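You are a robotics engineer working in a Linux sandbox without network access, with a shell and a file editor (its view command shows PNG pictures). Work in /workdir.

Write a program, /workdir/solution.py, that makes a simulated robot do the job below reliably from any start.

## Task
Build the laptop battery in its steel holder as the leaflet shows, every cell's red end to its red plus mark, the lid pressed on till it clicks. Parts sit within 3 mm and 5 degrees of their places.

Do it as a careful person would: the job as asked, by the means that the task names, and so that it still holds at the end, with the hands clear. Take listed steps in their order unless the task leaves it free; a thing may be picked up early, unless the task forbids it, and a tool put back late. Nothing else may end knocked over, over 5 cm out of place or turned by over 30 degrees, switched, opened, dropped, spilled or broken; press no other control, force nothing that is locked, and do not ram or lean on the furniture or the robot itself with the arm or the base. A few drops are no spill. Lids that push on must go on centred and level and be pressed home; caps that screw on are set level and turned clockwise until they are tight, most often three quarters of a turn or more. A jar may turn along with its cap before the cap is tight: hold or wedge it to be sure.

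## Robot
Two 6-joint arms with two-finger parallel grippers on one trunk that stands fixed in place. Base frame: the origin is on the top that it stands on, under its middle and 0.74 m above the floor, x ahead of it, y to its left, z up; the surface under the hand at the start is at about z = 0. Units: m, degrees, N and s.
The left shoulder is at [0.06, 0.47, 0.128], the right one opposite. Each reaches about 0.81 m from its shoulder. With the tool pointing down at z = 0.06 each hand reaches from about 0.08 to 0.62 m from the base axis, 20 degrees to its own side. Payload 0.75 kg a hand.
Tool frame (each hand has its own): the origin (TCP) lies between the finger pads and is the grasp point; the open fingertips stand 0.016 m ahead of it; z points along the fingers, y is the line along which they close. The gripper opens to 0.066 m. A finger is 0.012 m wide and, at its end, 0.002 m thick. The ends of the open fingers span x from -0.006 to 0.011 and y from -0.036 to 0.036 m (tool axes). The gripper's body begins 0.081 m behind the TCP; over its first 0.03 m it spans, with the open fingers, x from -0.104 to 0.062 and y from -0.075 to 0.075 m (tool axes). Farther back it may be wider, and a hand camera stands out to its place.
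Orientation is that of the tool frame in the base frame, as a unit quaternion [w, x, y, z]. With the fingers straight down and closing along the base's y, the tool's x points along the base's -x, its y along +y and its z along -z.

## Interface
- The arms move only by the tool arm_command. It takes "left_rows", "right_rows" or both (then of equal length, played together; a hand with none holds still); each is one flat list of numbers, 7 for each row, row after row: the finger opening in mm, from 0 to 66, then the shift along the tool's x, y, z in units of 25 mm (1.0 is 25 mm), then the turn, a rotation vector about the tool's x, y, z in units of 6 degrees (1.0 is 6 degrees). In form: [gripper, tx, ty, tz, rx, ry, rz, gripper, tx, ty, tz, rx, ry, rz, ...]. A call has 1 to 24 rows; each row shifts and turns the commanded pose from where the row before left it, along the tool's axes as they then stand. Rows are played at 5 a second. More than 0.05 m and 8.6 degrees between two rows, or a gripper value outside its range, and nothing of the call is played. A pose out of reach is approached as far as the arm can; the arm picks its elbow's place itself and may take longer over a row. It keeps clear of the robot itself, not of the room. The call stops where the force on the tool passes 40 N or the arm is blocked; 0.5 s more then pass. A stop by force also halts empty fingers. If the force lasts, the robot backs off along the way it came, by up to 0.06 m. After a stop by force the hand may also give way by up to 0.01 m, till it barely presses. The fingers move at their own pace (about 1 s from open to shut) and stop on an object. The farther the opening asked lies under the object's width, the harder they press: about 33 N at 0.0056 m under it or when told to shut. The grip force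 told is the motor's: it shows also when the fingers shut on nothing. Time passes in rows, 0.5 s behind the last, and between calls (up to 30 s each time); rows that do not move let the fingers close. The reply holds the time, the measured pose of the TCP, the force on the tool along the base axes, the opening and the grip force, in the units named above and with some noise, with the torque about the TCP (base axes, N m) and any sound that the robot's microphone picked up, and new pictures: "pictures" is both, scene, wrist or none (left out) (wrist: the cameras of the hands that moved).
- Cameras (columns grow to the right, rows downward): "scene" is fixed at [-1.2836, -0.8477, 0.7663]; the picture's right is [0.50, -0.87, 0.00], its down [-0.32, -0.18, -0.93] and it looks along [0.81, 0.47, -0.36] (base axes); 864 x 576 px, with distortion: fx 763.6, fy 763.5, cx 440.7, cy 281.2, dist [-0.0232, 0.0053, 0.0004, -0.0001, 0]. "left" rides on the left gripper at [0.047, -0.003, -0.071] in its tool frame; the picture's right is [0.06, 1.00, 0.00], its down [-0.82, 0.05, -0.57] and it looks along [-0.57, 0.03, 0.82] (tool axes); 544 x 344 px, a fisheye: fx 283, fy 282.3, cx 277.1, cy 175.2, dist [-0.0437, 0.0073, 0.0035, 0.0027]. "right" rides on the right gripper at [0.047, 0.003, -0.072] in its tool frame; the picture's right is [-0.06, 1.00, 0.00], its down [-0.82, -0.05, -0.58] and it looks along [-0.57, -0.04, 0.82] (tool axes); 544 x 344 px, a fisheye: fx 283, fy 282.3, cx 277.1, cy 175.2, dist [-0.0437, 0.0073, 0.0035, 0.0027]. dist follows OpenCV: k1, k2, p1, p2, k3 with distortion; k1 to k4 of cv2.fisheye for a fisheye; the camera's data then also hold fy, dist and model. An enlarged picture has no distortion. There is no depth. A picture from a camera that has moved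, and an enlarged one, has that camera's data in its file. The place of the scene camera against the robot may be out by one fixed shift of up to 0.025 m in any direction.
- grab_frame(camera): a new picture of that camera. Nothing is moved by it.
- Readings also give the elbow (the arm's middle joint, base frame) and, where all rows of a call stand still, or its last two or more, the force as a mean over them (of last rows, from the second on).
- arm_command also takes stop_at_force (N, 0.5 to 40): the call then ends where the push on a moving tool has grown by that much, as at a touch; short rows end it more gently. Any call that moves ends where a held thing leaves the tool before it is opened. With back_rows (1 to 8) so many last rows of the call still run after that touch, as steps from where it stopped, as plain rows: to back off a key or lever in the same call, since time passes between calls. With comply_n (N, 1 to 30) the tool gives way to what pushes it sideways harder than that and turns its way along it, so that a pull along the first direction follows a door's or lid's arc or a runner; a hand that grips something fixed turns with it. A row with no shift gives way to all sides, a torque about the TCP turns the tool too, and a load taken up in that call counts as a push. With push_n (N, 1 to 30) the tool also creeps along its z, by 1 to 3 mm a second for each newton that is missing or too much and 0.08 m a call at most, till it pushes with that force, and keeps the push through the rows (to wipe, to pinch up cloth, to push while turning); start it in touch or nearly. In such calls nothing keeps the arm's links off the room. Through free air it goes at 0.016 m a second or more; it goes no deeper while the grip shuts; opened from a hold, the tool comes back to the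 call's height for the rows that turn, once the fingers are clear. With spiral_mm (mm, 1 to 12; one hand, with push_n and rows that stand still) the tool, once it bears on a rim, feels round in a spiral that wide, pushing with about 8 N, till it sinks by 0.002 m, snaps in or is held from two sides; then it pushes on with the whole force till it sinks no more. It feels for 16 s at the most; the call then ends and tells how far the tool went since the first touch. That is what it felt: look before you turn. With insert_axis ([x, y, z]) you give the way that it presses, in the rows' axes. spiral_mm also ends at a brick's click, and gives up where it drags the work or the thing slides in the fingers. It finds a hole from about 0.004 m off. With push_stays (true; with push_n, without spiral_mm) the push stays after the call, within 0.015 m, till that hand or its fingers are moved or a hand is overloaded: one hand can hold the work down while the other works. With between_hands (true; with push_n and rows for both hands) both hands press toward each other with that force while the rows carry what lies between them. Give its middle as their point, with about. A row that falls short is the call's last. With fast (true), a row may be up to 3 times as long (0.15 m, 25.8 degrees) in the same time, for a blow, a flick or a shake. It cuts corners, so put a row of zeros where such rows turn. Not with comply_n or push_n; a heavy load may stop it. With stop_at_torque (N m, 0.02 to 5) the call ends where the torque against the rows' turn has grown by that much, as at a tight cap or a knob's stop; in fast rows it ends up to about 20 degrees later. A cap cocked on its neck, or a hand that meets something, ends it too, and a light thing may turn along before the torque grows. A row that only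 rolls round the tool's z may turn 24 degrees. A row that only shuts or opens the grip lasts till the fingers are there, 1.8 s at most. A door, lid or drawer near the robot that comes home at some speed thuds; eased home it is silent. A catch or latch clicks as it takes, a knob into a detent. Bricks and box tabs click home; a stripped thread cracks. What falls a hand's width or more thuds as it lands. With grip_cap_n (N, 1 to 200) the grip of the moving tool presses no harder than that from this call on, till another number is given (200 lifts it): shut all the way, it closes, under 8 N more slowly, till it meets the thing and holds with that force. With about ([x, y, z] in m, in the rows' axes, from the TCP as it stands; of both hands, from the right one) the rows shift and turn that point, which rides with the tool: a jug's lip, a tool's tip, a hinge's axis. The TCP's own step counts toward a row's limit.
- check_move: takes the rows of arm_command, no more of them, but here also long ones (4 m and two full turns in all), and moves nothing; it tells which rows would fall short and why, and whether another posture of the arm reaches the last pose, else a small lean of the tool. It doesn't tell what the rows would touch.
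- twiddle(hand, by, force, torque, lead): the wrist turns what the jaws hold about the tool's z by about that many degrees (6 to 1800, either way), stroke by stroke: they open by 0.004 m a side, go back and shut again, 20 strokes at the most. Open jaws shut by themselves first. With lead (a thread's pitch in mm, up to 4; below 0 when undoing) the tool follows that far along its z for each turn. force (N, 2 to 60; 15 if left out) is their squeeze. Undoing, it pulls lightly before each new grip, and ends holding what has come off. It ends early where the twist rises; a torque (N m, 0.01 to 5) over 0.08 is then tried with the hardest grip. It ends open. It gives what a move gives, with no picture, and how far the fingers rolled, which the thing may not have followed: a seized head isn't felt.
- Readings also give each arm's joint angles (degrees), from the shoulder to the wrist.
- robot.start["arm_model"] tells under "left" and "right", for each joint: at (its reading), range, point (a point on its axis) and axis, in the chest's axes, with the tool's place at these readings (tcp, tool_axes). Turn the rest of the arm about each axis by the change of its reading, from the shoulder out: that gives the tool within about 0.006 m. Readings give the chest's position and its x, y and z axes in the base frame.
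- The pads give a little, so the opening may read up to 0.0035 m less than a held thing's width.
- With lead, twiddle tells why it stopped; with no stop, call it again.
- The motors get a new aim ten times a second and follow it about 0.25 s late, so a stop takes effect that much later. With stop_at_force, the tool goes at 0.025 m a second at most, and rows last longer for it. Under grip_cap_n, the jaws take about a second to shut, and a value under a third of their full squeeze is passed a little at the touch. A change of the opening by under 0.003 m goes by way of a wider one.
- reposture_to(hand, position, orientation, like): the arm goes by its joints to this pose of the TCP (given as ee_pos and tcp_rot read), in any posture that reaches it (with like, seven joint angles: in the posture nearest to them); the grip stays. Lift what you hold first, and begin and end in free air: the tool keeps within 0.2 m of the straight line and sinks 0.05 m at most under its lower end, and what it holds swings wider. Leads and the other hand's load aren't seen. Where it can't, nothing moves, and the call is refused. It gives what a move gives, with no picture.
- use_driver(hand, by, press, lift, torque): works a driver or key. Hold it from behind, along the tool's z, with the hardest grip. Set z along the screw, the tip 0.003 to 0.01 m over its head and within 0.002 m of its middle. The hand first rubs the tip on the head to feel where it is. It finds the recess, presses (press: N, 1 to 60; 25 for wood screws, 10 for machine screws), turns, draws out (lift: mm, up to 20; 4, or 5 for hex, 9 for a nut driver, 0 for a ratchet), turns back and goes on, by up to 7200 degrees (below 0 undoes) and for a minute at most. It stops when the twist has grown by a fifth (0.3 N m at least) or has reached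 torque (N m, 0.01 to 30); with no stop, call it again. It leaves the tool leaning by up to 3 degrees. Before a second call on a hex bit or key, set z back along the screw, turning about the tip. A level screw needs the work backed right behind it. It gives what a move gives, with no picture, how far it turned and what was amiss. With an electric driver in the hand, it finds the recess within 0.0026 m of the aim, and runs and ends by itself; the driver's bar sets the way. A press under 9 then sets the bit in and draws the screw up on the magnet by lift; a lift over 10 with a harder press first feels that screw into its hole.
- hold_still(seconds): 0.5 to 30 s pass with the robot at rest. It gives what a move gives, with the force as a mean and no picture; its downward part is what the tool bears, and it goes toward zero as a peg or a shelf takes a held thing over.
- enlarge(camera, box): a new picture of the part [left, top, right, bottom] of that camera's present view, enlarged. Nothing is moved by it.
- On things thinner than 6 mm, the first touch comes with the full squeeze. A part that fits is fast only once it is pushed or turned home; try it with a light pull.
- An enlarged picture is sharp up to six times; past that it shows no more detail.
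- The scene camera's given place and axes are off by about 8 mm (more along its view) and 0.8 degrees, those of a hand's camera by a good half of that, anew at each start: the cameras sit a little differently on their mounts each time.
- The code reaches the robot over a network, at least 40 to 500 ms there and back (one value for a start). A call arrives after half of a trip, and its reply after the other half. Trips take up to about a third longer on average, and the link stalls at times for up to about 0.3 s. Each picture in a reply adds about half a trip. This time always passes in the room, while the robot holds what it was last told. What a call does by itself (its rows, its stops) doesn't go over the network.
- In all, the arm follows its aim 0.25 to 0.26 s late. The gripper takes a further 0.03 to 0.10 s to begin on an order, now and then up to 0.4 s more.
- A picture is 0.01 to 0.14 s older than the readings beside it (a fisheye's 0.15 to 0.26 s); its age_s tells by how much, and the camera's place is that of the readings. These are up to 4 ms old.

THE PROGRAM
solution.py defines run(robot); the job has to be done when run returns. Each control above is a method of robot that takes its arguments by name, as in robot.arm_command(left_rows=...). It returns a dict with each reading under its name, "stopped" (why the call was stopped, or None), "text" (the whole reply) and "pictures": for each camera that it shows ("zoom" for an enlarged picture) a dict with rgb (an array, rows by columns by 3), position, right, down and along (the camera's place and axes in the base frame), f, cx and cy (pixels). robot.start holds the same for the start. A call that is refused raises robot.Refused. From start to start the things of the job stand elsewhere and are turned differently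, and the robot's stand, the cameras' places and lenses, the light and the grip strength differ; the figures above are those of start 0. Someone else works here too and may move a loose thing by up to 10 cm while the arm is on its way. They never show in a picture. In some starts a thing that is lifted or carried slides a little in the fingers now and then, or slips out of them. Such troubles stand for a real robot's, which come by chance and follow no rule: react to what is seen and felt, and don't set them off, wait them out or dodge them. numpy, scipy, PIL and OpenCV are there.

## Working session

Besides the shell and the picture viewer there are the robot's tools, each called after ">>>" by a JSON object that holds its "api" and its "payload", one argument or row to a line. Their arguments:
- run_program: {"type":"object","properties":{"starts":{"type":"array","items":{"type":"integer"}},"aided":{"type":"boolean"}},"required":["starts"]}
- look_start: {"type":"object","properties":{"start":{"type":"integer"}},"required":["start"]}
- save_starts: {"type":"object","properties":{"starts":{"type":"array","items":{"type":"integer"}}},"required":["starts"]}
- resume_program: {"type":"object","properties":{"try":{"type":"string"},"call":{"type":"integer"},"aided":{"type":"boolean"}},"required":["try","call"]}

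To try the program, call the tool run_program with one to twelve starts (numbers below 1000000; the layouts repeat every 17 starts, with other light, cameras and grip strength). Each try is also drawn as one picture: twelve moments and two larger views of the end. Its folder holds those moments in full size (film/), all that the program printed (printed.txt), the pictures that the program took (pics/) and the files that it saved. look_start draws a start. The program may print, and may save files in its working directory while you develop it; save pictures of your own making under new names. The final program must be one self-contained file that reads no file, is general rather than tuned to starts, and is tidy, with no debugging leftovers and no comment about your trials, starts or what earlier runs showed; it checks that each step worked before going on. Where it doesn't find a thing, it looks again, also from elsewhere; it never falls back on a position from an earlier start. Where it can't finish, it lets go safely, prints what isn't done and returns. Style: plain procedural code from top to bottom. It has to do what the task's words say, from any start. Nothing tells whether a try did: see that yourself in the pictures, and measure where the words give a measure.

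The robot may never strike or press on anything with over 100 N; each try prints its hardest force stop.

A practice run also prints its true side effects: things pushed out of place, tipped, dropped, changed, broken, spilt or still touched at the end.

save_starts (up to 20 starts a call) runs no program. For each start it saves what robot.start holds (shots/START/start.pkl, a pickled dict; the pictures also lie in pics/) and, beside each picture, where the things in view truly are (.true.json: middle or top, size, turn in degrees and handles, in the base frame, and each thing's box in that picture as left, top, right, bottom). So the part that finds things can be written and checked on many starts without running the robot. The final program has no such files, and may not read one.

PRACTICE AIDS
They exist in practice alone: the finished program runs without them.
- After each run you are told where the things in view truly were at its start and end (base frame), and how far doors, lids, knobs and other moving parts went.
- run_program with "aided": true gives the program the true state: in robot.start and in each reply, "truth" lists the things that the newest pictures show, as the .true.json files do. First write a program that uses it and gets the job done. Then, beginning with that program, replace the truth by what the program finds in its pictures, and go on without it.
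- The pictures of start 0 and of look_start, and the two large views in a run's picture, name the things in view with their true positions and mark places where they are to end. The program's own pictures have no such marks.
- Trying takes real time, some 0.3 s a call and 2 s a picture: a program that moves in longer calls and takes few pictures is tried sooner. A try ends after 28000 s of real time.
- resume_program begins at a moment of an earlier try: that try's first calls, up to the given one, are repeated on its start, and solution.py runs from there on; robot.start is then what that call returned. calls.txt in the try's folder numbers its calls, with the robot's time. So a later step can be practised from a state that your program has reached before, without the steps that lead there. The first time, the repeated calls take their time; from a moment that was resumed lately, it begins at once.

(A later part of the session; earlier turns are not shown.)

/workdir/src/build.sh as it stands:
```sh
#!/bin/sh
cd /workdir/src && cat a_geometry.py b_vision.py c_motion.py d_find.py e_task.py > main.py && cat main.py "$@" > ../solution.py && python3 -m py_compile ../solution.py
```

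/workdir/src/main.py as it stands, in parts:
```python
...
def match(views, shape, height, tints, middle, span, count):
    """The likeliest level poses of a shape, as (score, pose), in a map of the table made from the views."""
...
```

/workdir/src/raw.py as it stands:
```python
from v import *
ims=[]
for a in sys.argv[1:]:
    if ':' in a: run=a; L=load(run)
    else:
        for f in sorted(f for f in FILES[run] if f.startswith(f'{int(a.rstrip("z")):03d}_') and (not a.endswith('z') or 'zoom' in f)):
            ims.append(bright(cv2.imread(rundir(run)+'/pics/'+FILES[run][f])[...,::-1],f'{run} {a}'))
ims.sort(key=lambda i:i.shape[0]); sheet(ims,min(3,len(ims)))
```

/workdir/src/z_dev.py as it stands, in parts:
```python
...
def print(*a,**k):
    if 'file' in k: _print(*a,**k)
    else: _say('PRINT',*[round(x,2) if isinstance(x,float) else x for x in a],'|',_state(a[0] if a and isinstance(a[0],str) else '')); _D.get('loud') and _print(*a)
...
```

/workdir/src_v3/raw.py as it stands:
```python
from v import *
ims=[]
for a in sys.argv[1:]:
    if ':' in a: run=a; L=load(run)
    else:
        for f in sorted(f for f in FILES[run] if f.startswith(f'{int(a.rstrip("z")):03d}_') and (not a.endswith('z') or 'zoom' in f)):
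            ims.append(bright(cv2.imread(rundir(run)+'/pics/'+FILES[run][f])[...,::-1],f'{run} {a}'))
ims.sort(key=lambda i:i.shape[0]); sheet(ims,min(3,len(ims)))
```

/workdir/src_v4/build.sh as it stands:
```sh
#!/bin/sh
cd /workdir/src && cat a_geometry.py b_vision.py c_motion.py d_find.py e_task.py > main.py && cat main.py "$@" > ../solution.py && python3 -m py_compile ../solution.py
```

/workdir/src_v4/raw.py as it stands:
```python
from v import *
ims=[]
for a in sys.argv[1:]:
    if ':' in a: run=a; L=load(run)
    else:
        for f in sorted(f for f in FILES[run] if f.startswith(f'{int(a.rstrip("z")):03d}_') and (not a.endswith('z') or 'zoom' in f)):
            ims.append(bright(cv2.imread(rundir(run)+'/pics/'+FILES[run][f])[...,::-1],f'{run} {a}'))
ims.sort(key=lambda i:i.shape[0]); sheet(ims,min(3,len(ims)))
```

```bash
cd /workdir/src; grep " R \| T " ../runs/031_start22/dev.txt | cut -c1-260; python3 -W ignore hs.py 30:25 192 203 shell,plate;  python3 -W ignore raw.py 30:25 205z 264z 284z 2>&1 | tail -2; grep -h "bedded\|held\|cell . seated\| slide" ../runs/030_start2[36]/dev.txt | sed 's/PRINT //' | cut -c1-100 | head -34
```

```text
0 T [([53.0, 294.0, 4.0], -89.0, 0)]
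42 R 210,6.5 F0 | 210,5.0 F10 | 210,5.1 F3 | 210,5.2 F5 | 215,5.4 F-1 | 218,5.4 F4 | 219,5.3 F5 | 225,5.5 F2 | 229,5.5 F6 | 233,5.3 F2 | 237,5.4 F3 | 242,6.8 F1
53 T [([49.0, 278.0, 4.0], -84.0, 0)] [445, 160, 140]
96 R 215,5.2 F5 | 215,5.3 F3 | 215,5.3 F8 | 220,5.3 F4 | 223,5.5 F4 | 225,5.3 F3 | 227,5.4 F7 | 232,5.4 F2 | 236,6.1 F-1 | 239,5.3 F7 | 244,5.5 F3 | 248,5.4 F2
107 T [([53.0, 258.0, 4.0], -90.0, 0)] [445, 171, 167]
119 T [ 115.06 -254.7    -2.53]
154 R 251,22.5 F1 | 251,19.6 F1 | 251,16.7 F1 | 250,13.9 F7 | 250,14.1 F4 | 254,14.2 F-0 | 257,14.1 F1 | 260,14.1 F6 | 265,14.0 F5 | 270,14.2 F1 | 273,14.0 F3 | 277,14.1 F1
165 T [([112.0, -254.0, 7.0], -89.0, 0)] [508, 225, 533]
165 T [ 115.84 -251.6    -2.64]
192 -35.4 -5.7 30.4 F -2 1 0 g2.8 sh(0.1,-1.0,z18,t0) pl(-36.5,-6.9,z28,t0)
193 -35.1 -6.0 28.5 F -2 1 -1 g2.8 sh(0.1,-1.0,z18,t0) pl(-36.5,-6.9,z27,t0)
194 -35.2 -5.9 28.4 F 0 -1 0 g2.8 sh(0.1,-1.0,z18,t0) pl(-36.5,-6.9,z26,t0)
195 -35.0 -6.0 26.5 F -1 1 1 g2.8 sh(0.1,-1.0,z18,t0) pl(-36.5,-6.9,z25,t0)
196 -35.2 -5.7 25.2 F -2 0 0 g2.8 sh(0.1,-1.0,z18,t0) pl(-36.5,-6.9,z23,t0)
197 -35.3 -5.9 24.7 F -1 -0 1 g2.8 sh(0.1,-1.0,z18,t0) pl(-36.5,-6.9,z23,t0)
198 -35.3 -5.9 24.5 F 0 -1 3 g2.8 sh(0.1,-1.0,z18,t0) pl(-36.5,-6.9,z23,t0)
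199 -35.3 -5.9 24.5 F 4 0 4 g2.8 sh(0.1,-1.0,z18,t0) pl(-36.5,-6.9,z22,t0)
200 -34.4 -5.8 24.5 F 2 0 1 g2.8 sh(0.1,-1.0,z18,t0) pl(-35.5,-6.7,z22,t0)
201 -34.2 -5.7 24.7 F 2 -0 0 g29.7 sh(0.1,-1.0,z18,t0) pl(-36.5,-6.9,z23,t7)
202 -36.9 -5.1 55.5 F 2 -1 -1 g29.7 sh(0.1,-1.0,z18,t0) pl(-36.5,-6.9,z23,t7)
203 -36.6 -6.6 55.9 F -2 0 -0 g65.8 sh(0.1,-1.0,z18,t0) pl(-36.5,-6.9,z23,t7)
366 cell 1 held [ 0.5 -0.7  5.4  1.  -0.3 -0. ] | (-0,0,z27,t2)
370 cell 1 bedded 0.74 [0.  0.3 1.5 0.  2.  0. ] | (-1,0,z23,t0)
376 cell 1 seated 0.93 [-0.  -0.   1.2 -0.   0.8  0.1] 1.7 | (-1,0,z23,t0)
428 cell 2 held [ 0.4 -0.1  6.9  0.4 -0.3  0.1] | (-1,0,z29,t2)
432 cell 2 bedded 0.74 [ 0.  -0.4  2.9  0.   3.  -0.2] | (0,-0,z23,t0)
440 slide 7 steps [-0.1 -0.5 -0.1] [-0.3  7.4  7.2]
446 cell 2 seated 0.97 [-0.  -0.4  0.5  0.   0.2  0. ] 0.6 | (-1,-1,z23,t1)
495 cell 3 held [ 0.3 -0.3  6.9  0.8 -0.9  0.1] | (0,-2,z29,t3)
499 cell 3 bedded 0.84 [ 0.   0.9  1.6  0.   0.9 -0.3] | (1,-1,z23,t0)
505 cell 3 seated 0.96 [-0.   0.4  0.4 -0.  -1.   0. ] 0.9 | (-1,-1,z23,t0)
560 cell 4 held [ 0.6 -1.7  7.4  0.6 -0.3 -0.1] | (-1,-2,z29,t2)
564 cell 4 bedded 0.79 [-0.  -0.2  1.8 -0.   0.9  0.3] | (-1,-0,z23,t13)
570 cell 4 seated 0.93 [-0.  -0.2  0.7 -0.   0.5  0. ] 1.0 | (-2,-0,z23,t12)
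625 cell 5 held [ 0.9 -1.6  7.5  1.2  1.6 -0.6] | (0,-3,z29,t26)
629 cell 5 bedded 0.75 [0.  0.2 3.5 0.  4.  0.2] | (0,-1,z23,t45)
638 slide 8 steps [-0.2 -1.6 -0.2] [-0.5  6.4  5.3]
644 cell 5 seated 0.94 [-0.   0.3  0.5 -0.   1.6  0.4] 1.4 | (0,0,z23,t45)
747 slide 2 steps [-0.2 -0.1 -0.1] [ 0.7  8.8 22.1]
786 slide 2 steps [-0.2 -0.2 -0.1] [ 2.5  7.8 20. ]
825 slide 2 steps [-0.2 -0.1 -0.1] [ 2.3  7.4 20.6]
864 slide 2 steps [-0.2 -0.1 -0.1] [ 0.8  7.2 19.1]
903 slide 2 steps [-0.3 -0.1 -0.2] [ 0.6  8.5 20.2]
942 slide 2 steps [-0.2 -0.1 -0. ] [ 1.9  7.6 21.3]
993 slide 3 steps [-0.5 -0.3 -0.1] [ 2.3 10.  22.7]
1032 slide 2 steps [-0.2  0.  -0.2] [ 2.5  6.8 18. ]
1071 slide 3 steps [-0.3 -0.1 -0.1] [ 3.5  9.2 18.7]
1111 slide 3 steps [-0.3  0.  -0. ] [ 3.8 10.4 24.6]
1150 slide 2 steps [-0.2 -0.  -0. ] [ 1.5  8.2 20.8]
1189 slide 2 steps [-0.3 -0.1 -0. ] [ 3.   6.4 19.3]
1239 slide 2 steps [-0.2 -0.1 -0.1] [ 0.2  7.5 19.7]
1279 slide 3 steps [-0.4 -0.2  0.1] [ 1.7 11.2 24. ]
1318 slide 3 steps [-0.3 -0.2 -0.2] [ 0.9  8.9 18.7]
1357 slide 2 steps [-0.1 -0.1 -0. ] [ 1.8  7.  20.4]
1396 slide 2 steps [-0.2 -0.  -0. ] [ 2.4  6.8 19.7]
```

View /workdir/pics/m1.png

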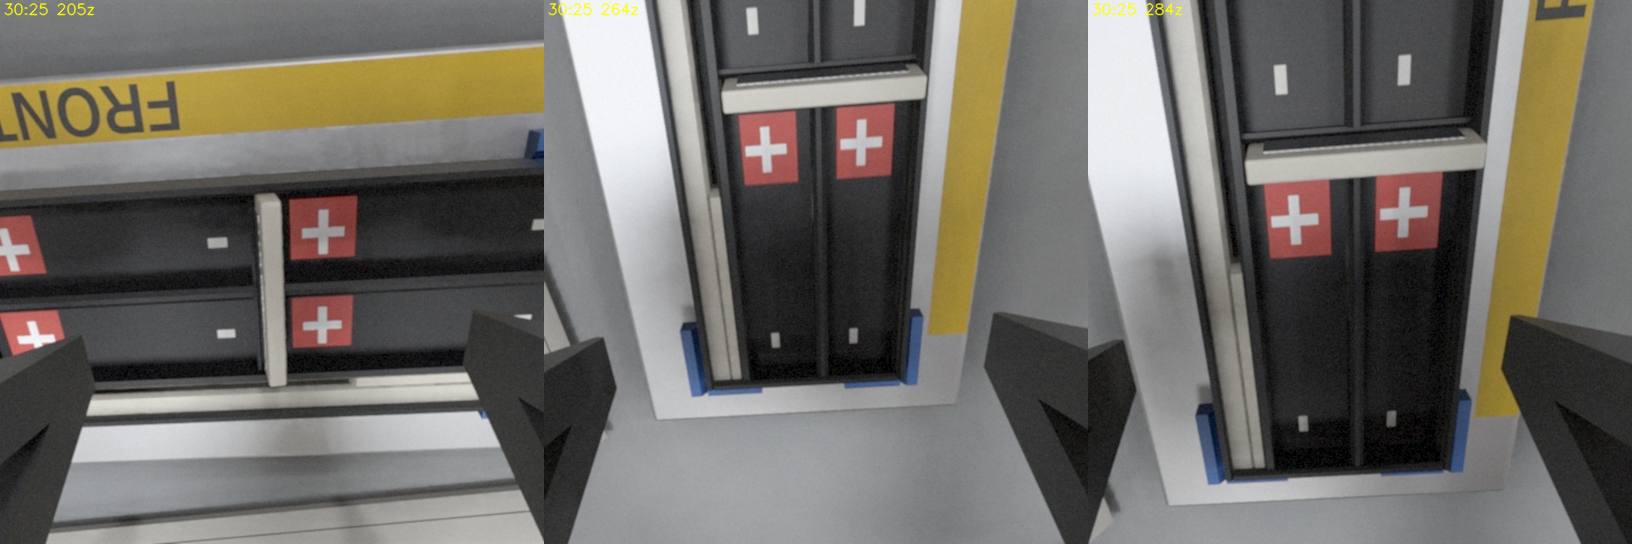

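```bash
cd /workdir/src && cat > pl.py <<'E'
import sys,re,glob,numpy as np
for b in sys.argv[1:]:
  for d in sorted(glob.glob('/workdir/runs/%03d_*'%int(b)),key=lambda d:int(d.split('start')[1])):
    out={'1':[],'2':[]}
    for l in open(d+'/dev.txt'):
        m=re.match(r'(\d+) PRINT plate (\d) lean (\S+) \|.*,t(\d+)',l)
        if m: out[m[2]].append('%.1f'%float(m[3])+('' if m[4]=='0' else 't'+m[4]))
    if out['1']: print(d.split('start')[1],' '.join(out['1'][:12]),'|',' '.join(out['2'][:12]))
E
python3 pl.py 26 30; grep -h "bedded" ../runs/030_*/dev.txt | sed -E 's/.*\[(.*)\] \|/\1/' | awk '{printf "%s/%s %s; ", $3,$5,$7}'
```

```text
17 0.7 -0.0 0.9 -0.0 0.7 0.2 0.0 0.4 -0.1 0.5 | 0.7 0.6 0.4 0.0 0.3 0.5 1.3 -0.1 -0.5 -0.5
18 1.4 1.0 0.6 0.8 -0.0 0.7 2.4 0.6 0.0 0.6 0.0 0.2 | 1.1 0.8 0.6 0.1 0.0 0.8 0.6 -0.8 -0.1
19 0.8 -0.4 0.7 -0.0 0.4 0.2 0.0 0.4 1.5 0.2 0.4 | 1.5 -1.3 1.1 0.2 1.0 0.8 0.1 0.3 0.3 0.6 1.2 -0.5
20 0.8 | 
21 0.8 -2.7t9 -1.6t9 -0.1t9 -1.5t9 -0.2t10 -1.5t9 0.4t9 -1.5t9 -1.4t9 0.5 0.9 | 0.9 0.4 0.3 -0.1 0.5 0.4 -0.2 -0.4 -0.5
22 2.9t9 2.9t9 -0.6 2.7t8 -0.7 0.3 | 
23 0.7 0.1 1.0 -0.0 0.6 -0.2 0.0 0.6 | 0.8 0.5 0.4 0.1 2.7 0.5 0.5 -0.3
26 0.7 -0.1 -1.2 0.0 -0.4t4 -1.3t7 0.0t7 | 0.8 0.6 0.5 -0.0 0.7 0.8
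27 0.8 0.0 -0.2 | 0.6 0.2
28 0.8 -0.6 -0.8 -0.0 0.4 0.6 0.0 0.2 -0.7 -0.1 | 0.8 0.5 0.3 0.1 0.9 1.6t5 1.8t5 2.2t5 0.2t2 0.9 -1.6 1.6
22 0.3t3 -0.3 1.4 0.9 0.0 0.8 0.6 -0.0 | -1.6t9 -2.7t9 1.2t5 0.1 1.1 0.9 0.3 0.7 2.1t7 2.5t7 0.8t4 0.8
23 3.1t9 3.0t9 0.4t3 0.2 -0.6 -0.7 0.0 0.6 0.3 -0.0 1.9t8 2.1t8 | 1.1 0.8 0.7 0.4 3.1 0.9 0.8 -1.6 0.1
25 -1.3t7 -1.7t9 -1.5t9 0.2t9 -1.4t9 0.0t9 -1.5t9 0.3t9 -1.6t9 0.4t8 -1.5t9 1.3t5 | 1.1 0.3 0.4 0.2 0.1 0.2 -0.4
26 0.8 -0.1 -1.1 0.0 0.5 0.2 -0.0 | 3.0t8 2.8t8 0.0 -0.5 0.6 0.4 -0.1 0.5 0.8
4.7/0.7 (-1,2,z26,t1); 2./2.1 (0,-1,z23,t9); 4.8/1.7 (1,1,z26,t72); 3./3. (-1,1,z23,t11); 1.5/2. (-1,0,z23,t0); 2.9/3. (0,-0,z23,t0); 1.6/0.9 (1,-1,z23,t0); 1.8/0.9 (-1,-0,z23,t13); 3.5/4. (0,-1,z23,t45); 1.6/1.3 (-2,-1,z23,t11); 1.3/0.3 (-2,-0,z23,t0); 6.5/2. (-1,2,z28,t9); 4.5/1.1 (-1,0,z26,t1); 2./-0.8 (-0,-0,z23,t5); 4.3/7.2 (-1,-0,z26,t23); 3.1/4.4 (-1,-1,z23,t1); 1.4/1.2 (0,-1,z23,t1); 2./1.2 (-1,0,z23,t3); 2.5/2.4 (-1,-1,z23,t11); 3./3.6 (-0,-1,z23,t11); 
```

```bash
cd /workdir/src && wc -l *.py build.sh && cat a_geometry.py c_motion.py
```

```text
    19 _state.py
   163 a_geometry.py
   212 b_vision.py
    16 bt.py
    16 bt2.py
   209 c_motion.py
     8 cm.py
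   198 d_find.py
    36 dims.py
     9 e1.py
     9 e2.py
     9 e3.py
    29 e4.py
    25 e5.py
    26 e6.py
    25 e7.py
    23 e8.py
     9 e9.py
   445 e_task.py
     5 ed.py
     9 gl.py
    19 hs.py
    14 jt.py
    15 lay.py
    15 ld.py
  1227 main.py
    34 mk.py
     8 pl.py
     8 raw.py
    10 rp.py
    17 sl.py
    17 sm.py
    15 st.py
    24 t1.py
    10 t2.py
     9 t3.py
    13 t4.py
    14 t5.py
    17 t6.py
    17 t7.py
    18 t8.py
     8 tr.py
    61 v.py
    70 z_dev.py
     2 build.sh
  3162 total
"""Build the six-cell laptop battery in its steel holder, guided by the two hand cameras.

Lengths are in mm and angles in degrees. A pose is a 4 x 4 matrix in the base frame. A thing's x
points to the battery's plus end, its y to the rear and its z up. A hand's origin lies between the
ends of its fingers; its z points up the fingers, and its x is the way its camera looks.
"""
import cv2
import numpy as np
from numpy.linalg import inv, norm
from scipy.ndimage import gaussian_filter1d
from scipy.spatial import ConvexHull
from scipy.spatial.transform import Rotation


# ---------------------------------------------------------------- poses

def pose(x=0.0, y=0.0, z=0.0, yaw=0.0, pitch=0.0, roll=0.0):
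    out = np.eye(4)
    out[:3, :3] = Rotation.from_euler("ZYX", [yaw, pitch, roll], degrees=True).as_matrix()
    out[:3, 3] = x, y, z
    return out


def from_twist(twist):
    out = np.eye(4)
    out[:3, :3] = Rotation.from_rotvec(twist[3:], degrees=True).as_matrix()
    out[:3, 3] = twist[:3]
    return out


def to_twist(frame):
    return np.r_[frame[:3, 3], Rotation.from_matrix(frame[:3, :3]).as_rotvec(degrees=True)]


def moved(frame, points):
    return np.asarray(points, float) @ frame[:3, :3].T + frame[:3, 3]


def put_at(frame, point):
    return pose(*(point - frame[:3, 3])) @ frame


def yaw_of(frame):
    return np.degrees(np.arctan2(frame[1, 0], frame[0, 0]))


def level(frame, z=0.0):
    return pose(frame[0, 3], frame[1, 3], z, yaw_of(frame))


def unit(vectors):
    return vectors / (norm(vectors, axis=-1, keepdims=True) + 1e-12)


# ---------------------------------------------------------------- shapes of the things

def solid(points, tint):
    """A convex body of one colour, with its faces and the edges between them."""
    points = np.array(points, float)
    hull = ConvexHull(points)
    ends, sides = [], []
    for i, neighbours in enumerate(hull.neighbors):
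        for k, j in enumerate(neighbours):
            if i < j and hull.equations[i, :3] @ hull.equations[j, :3] < 0.9999:
                ends.append(np.delete(hull.simplices[i], k))
                sides.append(hull.equations[[i, j]])
    middle = points.mean(0)
    return {"points": points, "ends": np.array(ends), "sides": np.array(sides), "tint": tint, "middle": middle,
            "radius": norm(points - middle, axis=1).max(), "planes": np.unique(hull.equations.round(6), axis=0)}


def corners(xs, ys, zs):
    return [(x, y, z) for x in xs for y in ys for z in zs]


def box(xs, ys, zs, tint):
    return solid(corners(xs, ys, zs), tint)


def rod(profile, tint):
    angles = np.radians(np.arange(0, 360, 12))
    return solid([(x, radius * np.cos(a), radius * np.sin(a)) for x, radius in profile for a in angles], tint)


def holder_shape():
    shape = [box((-125, 125), (-48, 48), (0, 12), "steel"), box((-100, 100), (-46.8, -35.85), (12, 12.1), "yellow")]
    bar = [(0, 12), (0, 16.4), (1.8, 18.2), (4.5, 18.2), (4.5, 12)]
    for a in (-1, 1):
        for b in (-1, 1):
            shape.append(solid([(a * (107.45 + d), b * y, z) for d, z in bar for y in (12.2, 28.45)], "blue"))
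            shape.append(solid([(a * x, b * (28.35 + d), z) for d, z in bar for x in (91.8, 111.95)], "blue"))
    return shape


def shell_shape():
    shape = [box((-107, 107), (-27.6, 27.6), (0, 1.8), "black"), box((-105, 105), (15.7, 18), (1.8, 10.5), "black"),
             box((-105, 105), (-6.3, -3.8), (1.8, 10.5), "black"), box((-105.5, 105.5), (21.15, 25.7), (1.8, 9.1), "white")]
    wall = [(0, 0), (0, 11.6), (0.5, 12.1), (1.5, 12.1), (1.5, 0)]
    for a in (-1, 1):
        shape.append(solid([(x, a * (27.65 - d), z) for d, z in wall for x in (-106.5, 106.5)], "black"))
        shape.append(solid([(a * (107 - d), y, z) for d, z in wall for y in (-27.15, 27.15)], "black"))
        shape.append(box((a * 57.5, a * 105.5), (18, 21.15), (1.8, 9.1), "white"))
        shape += [box((a * PITCH / 2 + b * 2, a * PITCH / 2 + b * 3.3), (-26, 16), (1.8, 8), "black") for b in (-1, 1)]
    for x in (-PITCH, 0, PITCH):
        for y in (REAR_ROW, FRONT_ROW):
            shape += [box((x + 16.36, x + 30.92), (y - 6.4, y + 6.4), (1.8, 1.85), "red"),
                      box((x + 18.9, x + 28.27), (y - 0.2, y + 1.8), (1.8, 1.87), "white"),
                      box((x + 22.55, x + 24.6), (y - 3.94, y + 5.54), (1.8, 1.87), "white"),
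                      box((x - 27, x - 22.65), (y + 0.74, y + 2.8), (1.8, 1.87), "white")]
    return shape


def fingertips(opening):
    return [solid(corners((-5, 5), (a * (opening / 2 - 0.15), a * (opening / 2 + 1.45)), (0,))
                  + corners((-9, 14), (a * (opening / 2 + 2.4), a * (opening / 2 + 14.35)), (24,)), "black") for a in (-1, 1)]


def fingers(opening):
    """Somewhat more than what the fingers hide from their camera."""
    shape, y = [], opening / 2 - 0.2
    for a in (-1, 1):
        shape.append(solid(corners((-5.4, 5.4), (a * (y - 0.3), a * (y + 2)), (0,))
                           + corners((-16.5, 28.5), (a * (y + 5), a * (y + 36)), (56,)), "hidden"))
        shape.append(box((-16.5, 22.5), (a * (y + 8), a * (y + 45)), (41, 76), "hidden"))
    return shape


PITCH, REAR_ROW, FRONT_ROW = 72.38, 6.02, -16.12
SHAPES = {
    "holder": holder_shape(),
    "shell": shell_shape(),
    "rack": [box((-105, 105), (-30, 30), (0, 5), "tan"), box((-19, 99), (-4, 4), (5, 13), "tan"),
             box((-92.7, -83.7), (-24, 24), (5, 13), "tan"), box((-52.7, -43.7), (-24, 24), (5, 13), "tan")],
    "plate": [box((-1.8, 1.8), (-19.8, 19.8), (15, 17), "ivory"), box((-0.8, 0.8), (-19.8, 19.8), (0, 4.5), "ivory"),
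              box((-1.8, 1.8), (-19.8, -17.8), (4.5, 15), "ivory"), box((-1.8, 1.8), (17.8, 19.8), (4.5, 15), "ivory"),
              box((-1.8, 1.8), (-17.8, 17.8), (4.5, 15), "steel")],
    "board": [box((-55, 55), (-0.8, 0.8), (0, 16), "olive"), box((-13.1, 13.1), (0.8, 5.6), (10.2, 16.4), "blue")],
    "cell": [rod(((-32.3, 8.4), (-31.7, 9), (20.5, 9)), "green"), rod(((20.5, 9), (31, 9)), "red"),
             rod(((-32.45, 7.4), (-32.3, 7.4)), "metal")],
    "lid": [solid(corners((-109, 109), (-29.5, 29.5), (0, 13.7)) + corners((-108.7, 108.7), (-29.2, 29.2), (14,)), "black"),
            box((-48.6, 22.25), (-5.2, 4.6), (14, 14.1), "white")],
}

# The mix of red, green and blue that rises on entering a body of each tint.
CONTRAST = {"red": (1, -0.5, -0.5), "green": (-0.8, 1, -0.2), "blue": (-1, 0, 1), "yellow": (0.5, 0.5, -1), "tan": (1, 0, -1),
            "black": (-0.33, -0.33, -0.33), "white": (0, 0.5, 0.5), "ivory": (-0.5, 0, 1), "olive": (-1.2, 2, -0.8),
            "metal": (0.8, -1, 0.2)}
FAINT = ("metal", "olive")

# Where the parts stand in the parts rack.
RACKED = {"plate 1": pose(-88.2, 0, 5), "plate 2": pose(-48.2, 0, 5), "board": pose(40, 0.2, 5)}
# Where the shell belongs on the holder and the other parts on the shell, in the leaflet's order.
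SEATS = {"shell": pose(0, 0, 12), "plate 1": pose(-PITCH / 2, -5, 1.8), "plate 2": pose(PITCH / 2, -5, 1.8),
         "board": pose(0, 19.5, 1.8),
         "cell 1": pose(PITCH, REAR_ROW, 10.9), "cell 2": pose(0, REAR_ROW, 10.9), "cell 3": pose(-PITCH, REAR_ROW, 10.9),
         "cell 4": pose(PITCH, FRONT_ROW, 10.9), "cell 5": pose(0, FRONT_ROW, 10.9), "cell 6": pose(-PITCH, FRONT_ROW, 10.9),
         "lid": pose(0, 0, 7.6)}


def kind(name):
    return name.split()[0]


# ---------------------------------------------------------------- moving an arm

UPPER_ARM, FOREARM, WRIST = 305.94, 300.0, 199.8
HAND = pose(2.5, 0, 16, pitch=180)  # the hand's frame in the tool's
STRAIGHT = pose(pitch=90)[:3, :3]  # the tool's axes when the wrist is not bent


def joints_at(arm, hand):
    tool = hand @ inv(HAND)
    x, y, z = wrist = tool[:3, 3] - WRIST * tool[:3, 2] - arm["shoulder"]
    elbow = np.arccos(np.clip((wrist @ wrist - UPPER_ARM ** 2 - FOREARM ** 2) / (2 * UPPER_ARM * FOREARM), -1, 1))
    lift = -np.arctan2(z, np.hypot(x, y)) - np.arctan2(FOREARM * np.sin(elbow), UPPER_ARM + FOREARM * np.cos(elbow))
    forearm = Rotation.from_euler("ZY", [np.arctan2(y, x), lift + elbow])
    bend = forearm.inv() * Rotation.from_matrix(tool[:3, :3] @ STRAIGHT.T)
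    return np.degrees([np.arctan2(y, x), lift, elbow, *bend.as_euler("XYX")])


def hand_at(arm, joints):
    frame = pose(*arm["shoulder"], joints[0], joints[1]) @ pose(UPPER_ARM, pitch=joints[2]) @ pose(FOREARM)
    frame[:3, :3] = frame[:3, :3] @ Rotation.from_euler("XYX", joints[3:], degrees=True).as_matrix() @ STRAIGHT
    return frame @ pose(z=WRIST) @ HAND


def reading(arm, name):
    return np.array(arm["reply"][arm["side"] + "_" + name])


def read_pose(arm):
    """The hand's pose as the motors tell it."""
    tool = pose(*1000 * reading(arm, "ee_pos"))
    tool[:3, :3] = Rotation.from_quat(np.roll(reading(arm, "tcp_rot"), -1)).as_matrix()
    return tool @ HAND


def hand_pose(arm):
    """The hand's pose with the joints' errors taken out."""
    return hand_at(arm, joints_at(arm, read_pose(arm)) + arm["errors"])


def rows_through(arm, goals, stride=25, turn=8):
    rows, tool = [], read_pose(arm) @ inv(HAND)
    for goal in goals:
        goal = hand_at(arm, joints_at(arm, goal) - arm["errors"]) @ inv(HAND)
        way = to_twist(inv(tool) @ goal)
        count = int(max(norm(way[:3]) / stride, norm(way[3:]) / turn)) + 1
        for k in range(count):
            shift = Rotation.from_rotvec(-way[3:] * k / count, degrees=True).apply(way[:3] / count)
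            rows.append([arm["opening"], *shift / 25, *way[3:] / count / 6])
        tool = goal
    return rows


def play(arm, rows, **options):
    for first in range(0, len(rows), 24):
        flat = [float(value) for row in rows[first:first + 24] for value in row]
        arm["reply"] = arm["robot"].arm_command(**{arm["side"] + "_rows": flat}, **options)
        if arm["reply"]["stopped"]:
            raise RuntimeError(arm["reply"]["stopped"])
        if "leant on" in arm["reply"]["text"]:
            raise RuntimeError("an arm has touched something")


def rest(arm, count):
    return [[arm["opening"], 0, 0, 0, 0, 0, 0]] * count


def go(arm, *goals, stride=25):
    play(arm, rows_through(arm, goals, stride) + rest(arm, 1))
    arm["strain"] = arm["strain"] + to_twist(inv(hand_pose(arm)) @ goals[-1])


def set_opening(arm, opening, **options):
    arm["opening"] = opening
    play(arm, rest(arm, 4), **options)


def outward(arm, point):
    return unit((point - arm["shoulder"]) * (1, 1, 0))


def from_shoulder(arm, frame):
    return norm(frame[:2, 3] - arm["shoulder"][:2])


def rise(arm, height):
    """Lifts the hand slowly by at least that much, leaning the aim against the sag toward the shoulder."""
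    start = hand_pose(arm)
    go(arm, pose(*5 * outward(arm, start[:3, 3]) + (0, 0, 14)) @ start, pose(*6 * outward(arm, start[:3, 3]) + (0, 0, height + 14)) @ start, stride=6)
    short = start[2, 3] + height - hand_pose(arm)[2, 3]
    if short > 3:
        go(arm, pose(z=short + 3) @ hand_pose(arm), stride=6)


def hub(arm):
    """A place on the arm's own side where the hand can turn freely, clear of the mast and the shoulder."""
    return pose(160, 220 * arm["sign"], 70, -90 * arm["sign"])


def route(arm, goal):
    """A way to the goal that stays above the things on the table and makes its large turns at the hub."""
    now, middle = hand_pose(arm), hub(arm)
    first, last = (pose(z=max(0, middle[2, 3] - end[2, 3])) @ end for end in (now, goal))
    turn = norm(to_twist(inv(now) @ goal)[3:])
    if norm(goal[:2, 3] - now[:2, 3]) < 170 and turn < 40:
        return [first, last, goal]
    return [first, put_at(now, middle[:3, 3])] + [middle] * int(turn > 120) + [put_at(goal, middle[:3, 3]), last, goal]


def travel(arm, goal):
    go(arm, *route(arm, goal))


def in_reach(arm, goals):
    flat = [float(value) for row in rows_through(arm, goals, 1000, 90) for value in row]
    return "short" not in arm["robot"].check_move(**{arm["side"] + "_rows": flat})["text"]


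def park(arm):
    spot = pose(220, 330 * arm["sign"], 180, -90 * arm["sign"])
    if norm(spot[:3, 3] - hand_pose(arm)[:3, 3]) > 60:
        travel(arm, spot)


def inch(arm, goal, way, step, gain=0.55, slack=1.0):
    """One short step along the way, which also makes up for part of the error across it.

    Errors that are smaller than the jerk of a sticking joint are left alone.
    """
    now = hand_pose(arm)
    error, up = goal[:3, 3] - now[:3, 3], now[:3, 2]
    error -= error @ way * way
    across = np.cross((0, 0, 1), outward(arm, now[:3, 3]))
    swing, twist = error @ across, to_twist(goal @ inv(now))[3:] @ up
    error -= swing * across
    swing, twist = swing * (abs(swing) > 0.4 * slack), twist * (abs(twist) > 0.15 * slack)
    turn = gain * (np.degrees(np.cross(swing * across, up) / (WRIST + 16)) + twist * up)
    go(arm, put_at(from_twist(np.r_[0, 0, 0, turn]) @ now, now[:3, 3] + gain * (error + swing * across) + step * way))
    if "out of reach" in arm["reply"]["text"]:
        raise RuntimeError("the hand cannot get there")


def glide(arm, goal, up=(0, 0, 1), mouth=0.0, force=6.5, beyond=0.0):
    """Lowers the hand to the goal, or up to `beyond` past it, till it bears on something; gives its height above the goal.

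    Just over the height `mouth` it slows down till it is lined up.
    """
    up, forces = np.array(up, float), []
    for _ in range(70):
        error = goal[:3, 3] - hand_pose(arm)[:3, 3]
        height = -error @ up
        forces.append(reading(arm, "contact_force"))
        push = forces[-1] - np.median(forces[:7], 0)
        touching = push @ up > 2 or norm(push) > 4
        if not touching:
            arm["strain"] = np.zeros(6)
        if height < 0.5 - beyond or push @ up > force:
            break
        astray = 0 < mouth < height < mouth + 4 and norm(error + height * up) > 0.8
        inch(arm, goal, -up, 0.5 if astray else np.clip(0.09 * height, 1.5, 5), 0 if touching or height < mouth - 4 else 0.55)
    return height


def line_up(arm, goal, length):
    """Inches the free hand sideways till both ends of a part of that length are over their places."""
    for count in range(40):
        error = moved(inv(goal) @ hand_pose(arm), (0, 0, 0))
        swing = abs(error[1]) + length / 2 * abs((inv(goal) @ hand_pose(arm))[1, 0])
        if max(abs(error[0]), swing - 0.2) < 0.35 + count / 50 and -1.3 < error[2] < 2:
            break
        inch(arm, goal, goal[:3, 2], -0.4 * error[2], 0.45, 0.4)
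    arm["strain"] = np.zeros(6)


def slide(arm, way, length, gain=0.0):
    """Moves the hand sideways by that length, or till what it holds meets a wall."""
    start, free = hand_pose(arm), reading(arm, "contact_force")
    for _ in range(16):
        if (hand_pose(arm) - start)[:3, 3] @ way > length or (free - reading(arm, "contact_force")) @ way > 6:
            break
        inch(arm, start, way, 1, gain)


def drag(arm, spot, way, length):
    """Sets the shut fingers on what lies at the spot, and draws it that far along the way under a light push."""
    ahead = way * np.sign(way @ outward(arm, spot))
    goal = pose(*spot, np.degrees(np.arctan2(ahead[1], ahead[0])), 10)
    arm["opening"] = 0
    travel(arm, pose(z=32) @ goal)
    glide(arm, goal, force=3, beyond=8)
    for _ in range(int(length / 2) + 12):
        if (hand_pose(arm)[:3, 3] - spot) @ way > length:
            break
        lift = np.clip(0.3 * (reading(arm, "contact_force")[2] - 3), -0.8, 2.5)
        go(arm, pose(*2 * way + (0, 0, lift)) @ hand_pose(arm))
    rise(arm, 25)


def press(arm, way, force):
    """Presses along the way with that force; tells whether something was heard to snap in."""
    play(arm, rest(arm, 12), push_n=force, insert_axis=(way @ (hand_pose(arm) @ inv(HAND))[:3, :3]).tolist())
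    return any(sound in str(arm["reply"].get("heard")) for sound in ("snap", "click"))


def ease(arm, lift=0.0):
    """Takes back what the aim has gone past the hand since it touched, so that the arm stops pushing."""
    go(arm, pose(z=lift) @ hand_pose(arm) @ from_twist(-arm["strain"]))
    arm["strain"] = np.zeros(6)
```

```bash
cd /workdir/src && cat b_vision.py
```

```text
# ---------------------------------------------------------------- pictures

def project(picture, points):
    if picture.get("model") != "fisheye":
        return picture["f"] * points[:, :2] / np.maximum(points[:, 2:], 1e-3) + (picture["cx"], picture["cy"])
    radius = norm(points[:, :2], axis=1, keepdims=True) + 1e-9
    angle = np.arctan2(radius, points[:, 2:])
    bent = angle * np.polyval([*picture["dist"][::-1], 1], angle ** 2)
    return points[:, :2] * bent / radius * (picture["f"], picture["fy"]) + (picture["cx"] - 0.5, picture["cy"] - 0.5)


def rays(picture, pixels):
    if picture.get("model") != "fisheye":
        return unit(np.c_[(pixels - (picture["cx"], picture["cy"])) / picture["f"], np.ones(len(pixels))])
    flat = (pixels - (picture["cx"] - 0.5, picture["cy"] - 0.5)) / (picture["f"], picture["fy"])
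    angle = bent = norm(flat, axis=1, keepdims=True)
    for _ in range(8):
        angle = bent / np.polyval([*picture["dist"][::-1], 1], angle ** 2)
    return np.c_[unit(flat) * np.sin(angle), np.cos(angle)]


def sample(image, pixels):
    pixels = pixels.astype(np.float32)
    return cv2.remap(image.astype(np.float32), pixels[..., 0], pixels[..., 1], cv2.INTER_LINEAR, borderMode=cv2.BORDER_REPLICATE)


def in_picture(picture, pixels):
    return np.all((pixels > 4) & (pixels < np.array(picture["rgb"].shape[1::-1]) - 5), axis=-1)


def cast(scene, directions):
    """Distance and tint of what each ray meets first; the scene lists (pose before the camera, shape)."""
    depth, tint = np.full(len(directions), np.inf), np.full(len(directions), "", "U8")
    for frame, shape in scene:
        eye, ways = inv(frame)[:3, 3], directions @ frame[:3, :3]
        for body in shape:
            toward = body["middle"] - eye
            near = np.flatnonzero(toward @ toward - (ways @ toward) ** 2 < body["radius"] ** 2)
            if len(near):
                slope = ways[near] @ body["planes"][:, :3].T + 1e-12
                reach = -(body["planes"] @ np.r_[eye, 1]) / slope
                enter, leave = np.where(slope < 0, reach, -np.inf).max(1), np.where(slope > 0, reach, np.inf).min(1)
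                hit = (enter < leave) & (enter > 0) & (enter < depth[near])
                depth[near[hit]], tint[near[hit]] = enter[hit], body["tint"]
    return depth, tint


def outline(picture, frame, model, others):
    """Points of the model's visible colour borders, with their inward direction in the picture and their contrast.

    A point is worth the more, the fewer others share its tint and direction.
    """
    found = [np.zeros((0, 12))]
    tints = []
    for place, shape in model:
        eye = inv(frame @ place)[:, 3]
        for body in shape:
            if body["tint"] in CONTRAST:
                facing = body["sides"] @ eye > 0
                for a, b in body["points"][body["ends"][facing[:, 0] != facing[:, 1]]]:
                    count = int(min(150, picture["f"] * norm(unit(a - eye[:3]) - unit(b - eye[:3])) / 5 + 0.7))
                    a, b, middle = moved(place, [a, b, body["middle"]])
                    points = a + np.outer((np.arange(count) + 0.5) / max(count, 1), b - a)
                    found.append(np.c_[points, np.tile(np.r_[b - a, middle, CONTRAST[body["tint"]]], (count, 1))])
                    tints += [body["tint"]] * count
    found = np.vstack(found)
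    seen = moved(frame, found[:, :3])
    keep = in_picture(picture, project(picture, seen)) & (seen[:, 2] > 10)
    points, along, middle, contrast = np.hsplit(found[keep], 4)
    seen, tints = seen[keep], np.array(tints, "U8")[keep]
    pixels = project(picture, seen)
    inward = unit(project(picture, moved(frame, points + 1e-3 * along)) - pixels) @ [[0, 1], [-1, 0]]
    inward *= np.sign(np.sum((project(picture, moved(frame, points + 1e-3 * (middle - points))) - pixels) * inward, 1))[:, None]
    scene = [(frame @ place, shape) for place, shape in model] + others
    depth, met = cast(scene, rays(picture, np.vstack([pixels, pixels + 1.5 * inward, pixels - 1.5 * inward])))
    _, inside, outside = np.split(met, 3)
    keep = (depth[:len(seen)] > norm(seen, axis=1) - 0.5) & (inside == tints) & (outside != tints) & (outside != "hidden")
    group = np.unique(np.char.add(tints, np.abs(along).argmax(1).astype(str))[keep], return_inverse=True)[1]
    return {"picture": picture, "points": points[keep], "pixels": pixels[keep], "inward": inward[keep], "contrast": contrast[keep],
            "tints": tints[keep], "worth": np.bincount(group)[group] ** -0.5}


def find_edges(border, reach):
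    """Adds where the picture shows each point of the border, within reach pixels, and how clearly."""
    steps = np.arange(-reach - 3, reach + 3.01, 0.5)
    line = border["pixels"][:, None] + steps[:, None] * border["inward"][:, None]
    beside = (border["inward"] @ [[0, 1], [-1, 0]])[:, None]
    colours = sum(sample(border["picture"]["rgb"], line + side * beside) for side in (-1.5, 0, 1.5)) / 3
    rise = 2 * gaussian_filter1d(np.sum(colours * border["contrast"][:, None], 2), 1.6, order=1, mode="nearest")
    before, here, after, steps = rise[:, 5:-7], rise[:, 6:-6], rise[:, 7:-5], steps[6:-6]
    peaks = np.where((here >= before) & (here > after), here, 0)
    best = np.arange(len(here)), np.argmax(peaks * np.exp(-0.5 * (steps / (0.8 * reach)) ** 2), 1)
    fine = 0.25 * (after - before)[best] / np.maximum((2 * here - before - after)[best], 1e-6)
    shift = np.where(peaks[best] > 0, steps[best[1]] + fine, 0)
    border.update(edges=border["pixels"] + shift[:, None] * border["inward"], clear=np.clip((peaks[best] - 1) / 3, 0, 1),
                  reach=np.full(len(shift), reach))


def fit(views, model, placed, doubt, guess, reaches):
    """Finds the numbers x for which the model, at placed(view, x) before the camera, lies on the pictures' edges.

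    doubt is how far from zero each number is likely to be.
    """
    x, stiffness = np.array(guess, float), np.diag(np.array(doubt, float) ** -2)
    for reach in reaches:
        borders = [(view, outline(picture, placed(view, x), model, view["others"])) for view in views for picture in view["pictures"]]
        borders = [(view, border) for view, border in borders if len(border["points"]) > 5]
        if not borders:
            break
        for view, border in borders:
            zoom = border["picture"]["f"] / view["pictures"][0]["f"]
            find_edges(border, max(3, round(reach * zoom ** (1 if reach > 3 else 0.5))))
        clear, scale = (np.concatenate([border[key] for _, border in borders]) for key in ("clear", "reach"))
        for width in (1, 0.7, 0.5, 0.35, 0.25, 0.25):
            misses = misfit(borders, placed, x)
            slopes = np.transpose([(misfit(borders, placed, x + step) - misses) / 1e-3 for step in 1e-3 * np.eye(len(x))])
            weights = clear / (1 + (misses / (width * scale)) ** 2) ** 2 / 4
            x -= np.linalg.solve(slopes.T @ (weights[:, None] * slopes) + stiffness, slopes.T @ (weights * misses) + stiffness @ x)
    return x


def misfit(borders, placed, x):
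    return np.concatenate([np.sum((project(b["picture"], moved(placed(view, x), b["points"])) - b["edges"]) * b["inward"], 1)
                           for view, b in borders])


def contrast_at(border, pixels):
    """How plainly, from -1 to 1, the picture shows each point of the border at those pixels."""
    image = cv2.GaussianBlur(border["picture"]["rgb"].astype(np.float32), (0, 0), 1.2)
    rise = sample(image, pixels + 2 * border["inward"]) - sample(image, pixels - 2 * border["inward"])
    return np.tanh(np.sum(rise * border["contrast"], -1) / 15)


def shown(view, model, frame):
    """How plainly, up to 1, the view shows the borders of all the model's tints at that pose before the camera."""
    borders = [outline(picture, frame, model, view["others"]) for picture in view["pictures"]]
    borders = [dict(border, plain=contrast_at(border, border["pixels"][None])[0]) for border in borders if len(border["points"]) > 5]
    if not borders:
        return 0.0
    plain, worth, tints = (np.concatenate([border[key] for border in borders]) for key in ("plain", "worth", "tints"))
    names, counts = np.unique(tints, return_counts=True)
    scores = [max(0.03, np.average(plain[tints == name], weights=worth[tints == name])) for name in names]
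    return np.exp(np.average(np.log(scores), weights=np.minimum(counts, 10) * ~np.isin(names, FAINT) + 1e-6))


def scan(view, model, frame, spans, step):
    """The twist, on a grid of that step within the spans, at which the model's outline shows the most contrast."""
    picture = view["pictures"][0]
    border = outline(picture, frame, model, view["others"])
    if len(border["points"]) <= 5:
        return np.zeros(6)
    few = np.unique((np.cumsum(border["worth"]) * 250 / border["worth"].sum()).astype(int), return_index=True)[1]
    worth = np.maximum(border["worth"], border["worth"].sum() / 250)[few]
    border.update({key: border[key][few] for key in ("points", "inward", "contrast")})
    steps = [step] * 3 + [np.degrees(step / norm(border["points"], axis=1).max())] * 3
    axes = [size * np.arange(-int(span / size), int(span / size) + 1) for span, size in zip(spans, steps)]
    shifts, twists, scores = np.array(corners(*axes[:3])), [], []
    for turn in corners(*axes[3:]):
        cloud = moved(from_twist((0, 0, 0) + turn), border["points"]) + shifts[:, None]
        pixels = project(picture, moved(frame, cloud.reshape(-1, 3))).reshape(len(shifts), -1, 2)
        twists.append(np.c_[shifts, np.tile(turn, (len(shifts), 1))])
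        scores.append(np.average(contrast_at(border, pixels), 1, worth))
    return np.vstack(twists)[np.argmax(np.concatenate(scores) - 0.003 * norm(np.vstack(twists), axis=1))]


def tint_masks(rgb):
    """The pixels of each tint, judged against the grey of the table."""
    colours = cv2.GaussianBlur(rgb.astype(np.float32), (0, 0), 0.7) + 8
    red, blue, light = np.log(colours[..., 0] / colours[..., 1]), np.log(colours[..., 2] / colours[..., 1]), colours.mean(2)
    grey = (np.abs(red) < 0.2) & (np.abs(blue) < 0.2) & (light > 0.7 * np.percentile(light, 80))
    if grey.any():
        red, blue, light = red - np.median(red[grey]), blue - np.median(blue[grey]), light / np.median(light[grey])
    return {"red": (red > 0.35) & (blue > -0.3), "green": (red < -0.3) & (blue < 0.05), "blue": (blue > 0.2) & (red < -0.1),
            "yellow": (blue < -0.45) & (red > -0.05) & (red < 0.3), "tan": (blue > -0.45) & (blue < -0.13) & (red > 0.03) & (red < 0.3),
            "black": (light < 0.6) & (np.abs(red) < 0.3) & (np.abs(blue) < 0.3)}


def match(views, shape, height, tints, middle, span, count):
    """The likeliest level poses of a shape, as (score, pose), in a map of the table made from the views."""
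    step, rim = 2.5, 2.5 * round(max(norm(body["points"], axis=1).max() for body in shape) / 2.5 + 8)
    xs, ys = np.meshgrid(*(np.arange(m - span - rim, m + span + rim, step) for m in middle))
    maps, cover = np.zeros((len(tints),) + xs.shape, np.float32), np.full(xs.shape, 1e-6, np.float32)
    for view in views:
        picture = view["pictures"][0]
        points = moved(inv(view["camera"]), np.c_[xs.ravel(), ys.ravel(), np.full(xs.size, height)])
        pixels = project(picture, points)
        free = in_picture(picture, pixels) & (cast(view["others"], unit(points))[1] == "")
        weight = (free * ((view["camera"][2, 3] - height) / norm(points, axis=1)) ** 6).reshape(xs.shape)
        masks = tint_masks(picture["rgb"])
        maps += [weight * sample(masks[tint], pixels.reshape(xs.shape + (2,))) for tint in tints]
        cover += weight
    us, vs = np.meshgrid(*[np.arange(-rim, rim + 0.1, step)] * 2)
    plan = cast([(pose(z=-1e5), shape)], unit(np.c_[us.ravel(), vs.ravel(), np.full(us.size, -1e5)]))[1].reshape(us.shape)
    yaws = np.arange(0, 360, 3)
    scores = np.zeros((len(yaws), len(xs) - len(us) + 1, xs.shape[1] - len(us) + 1), np.float32)
    for tint, seen in zip(tints, maps / cover):
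        mask = (plan == tint).astype(np.float32)
        stencil = cv2.GaussianBlur(mask, (0, 0), 1.5) - 0.9 * cv2.GaussianBlur(mask, (0, 0), 5)
        stencil /= np.sum(stencil * mask)
        for k, yaw in enumerate(yaws):
            turned = cv2.warpAffine(stencil, cv2.getRotationMatrix2D((rim / step, rim / step), -float(yaw), 1), stencil.shape)
            scores[k] += np.log(np.clip(cv2.matchTemplate(seen, turned, cv2.TM_CCORR), 1e-3, None)) / len(tints)
    xs, ys = xs[:scores.shape[1], :scores.shape[2]] + rim, ys[:scores.shape[1], :scores.shape[2]] + rim
    found = []
    for _ in range(count):
        k, i, j = np.unravel_index(scores.argmax(), scores.shape)
        found.append((np.exp(scores[k, i, j]), pose(xs[i, j], ys[i, j], 0, yaws[k])))
        apart = np.abs(moved(inv(found[-1][1]), np.stack([xs, ys, 0 * xs], -1)))
        scores[:, (apart[..., 0] < rim) & (apart[..., 1] < rim / 4)] = -np.inf
    return found
```

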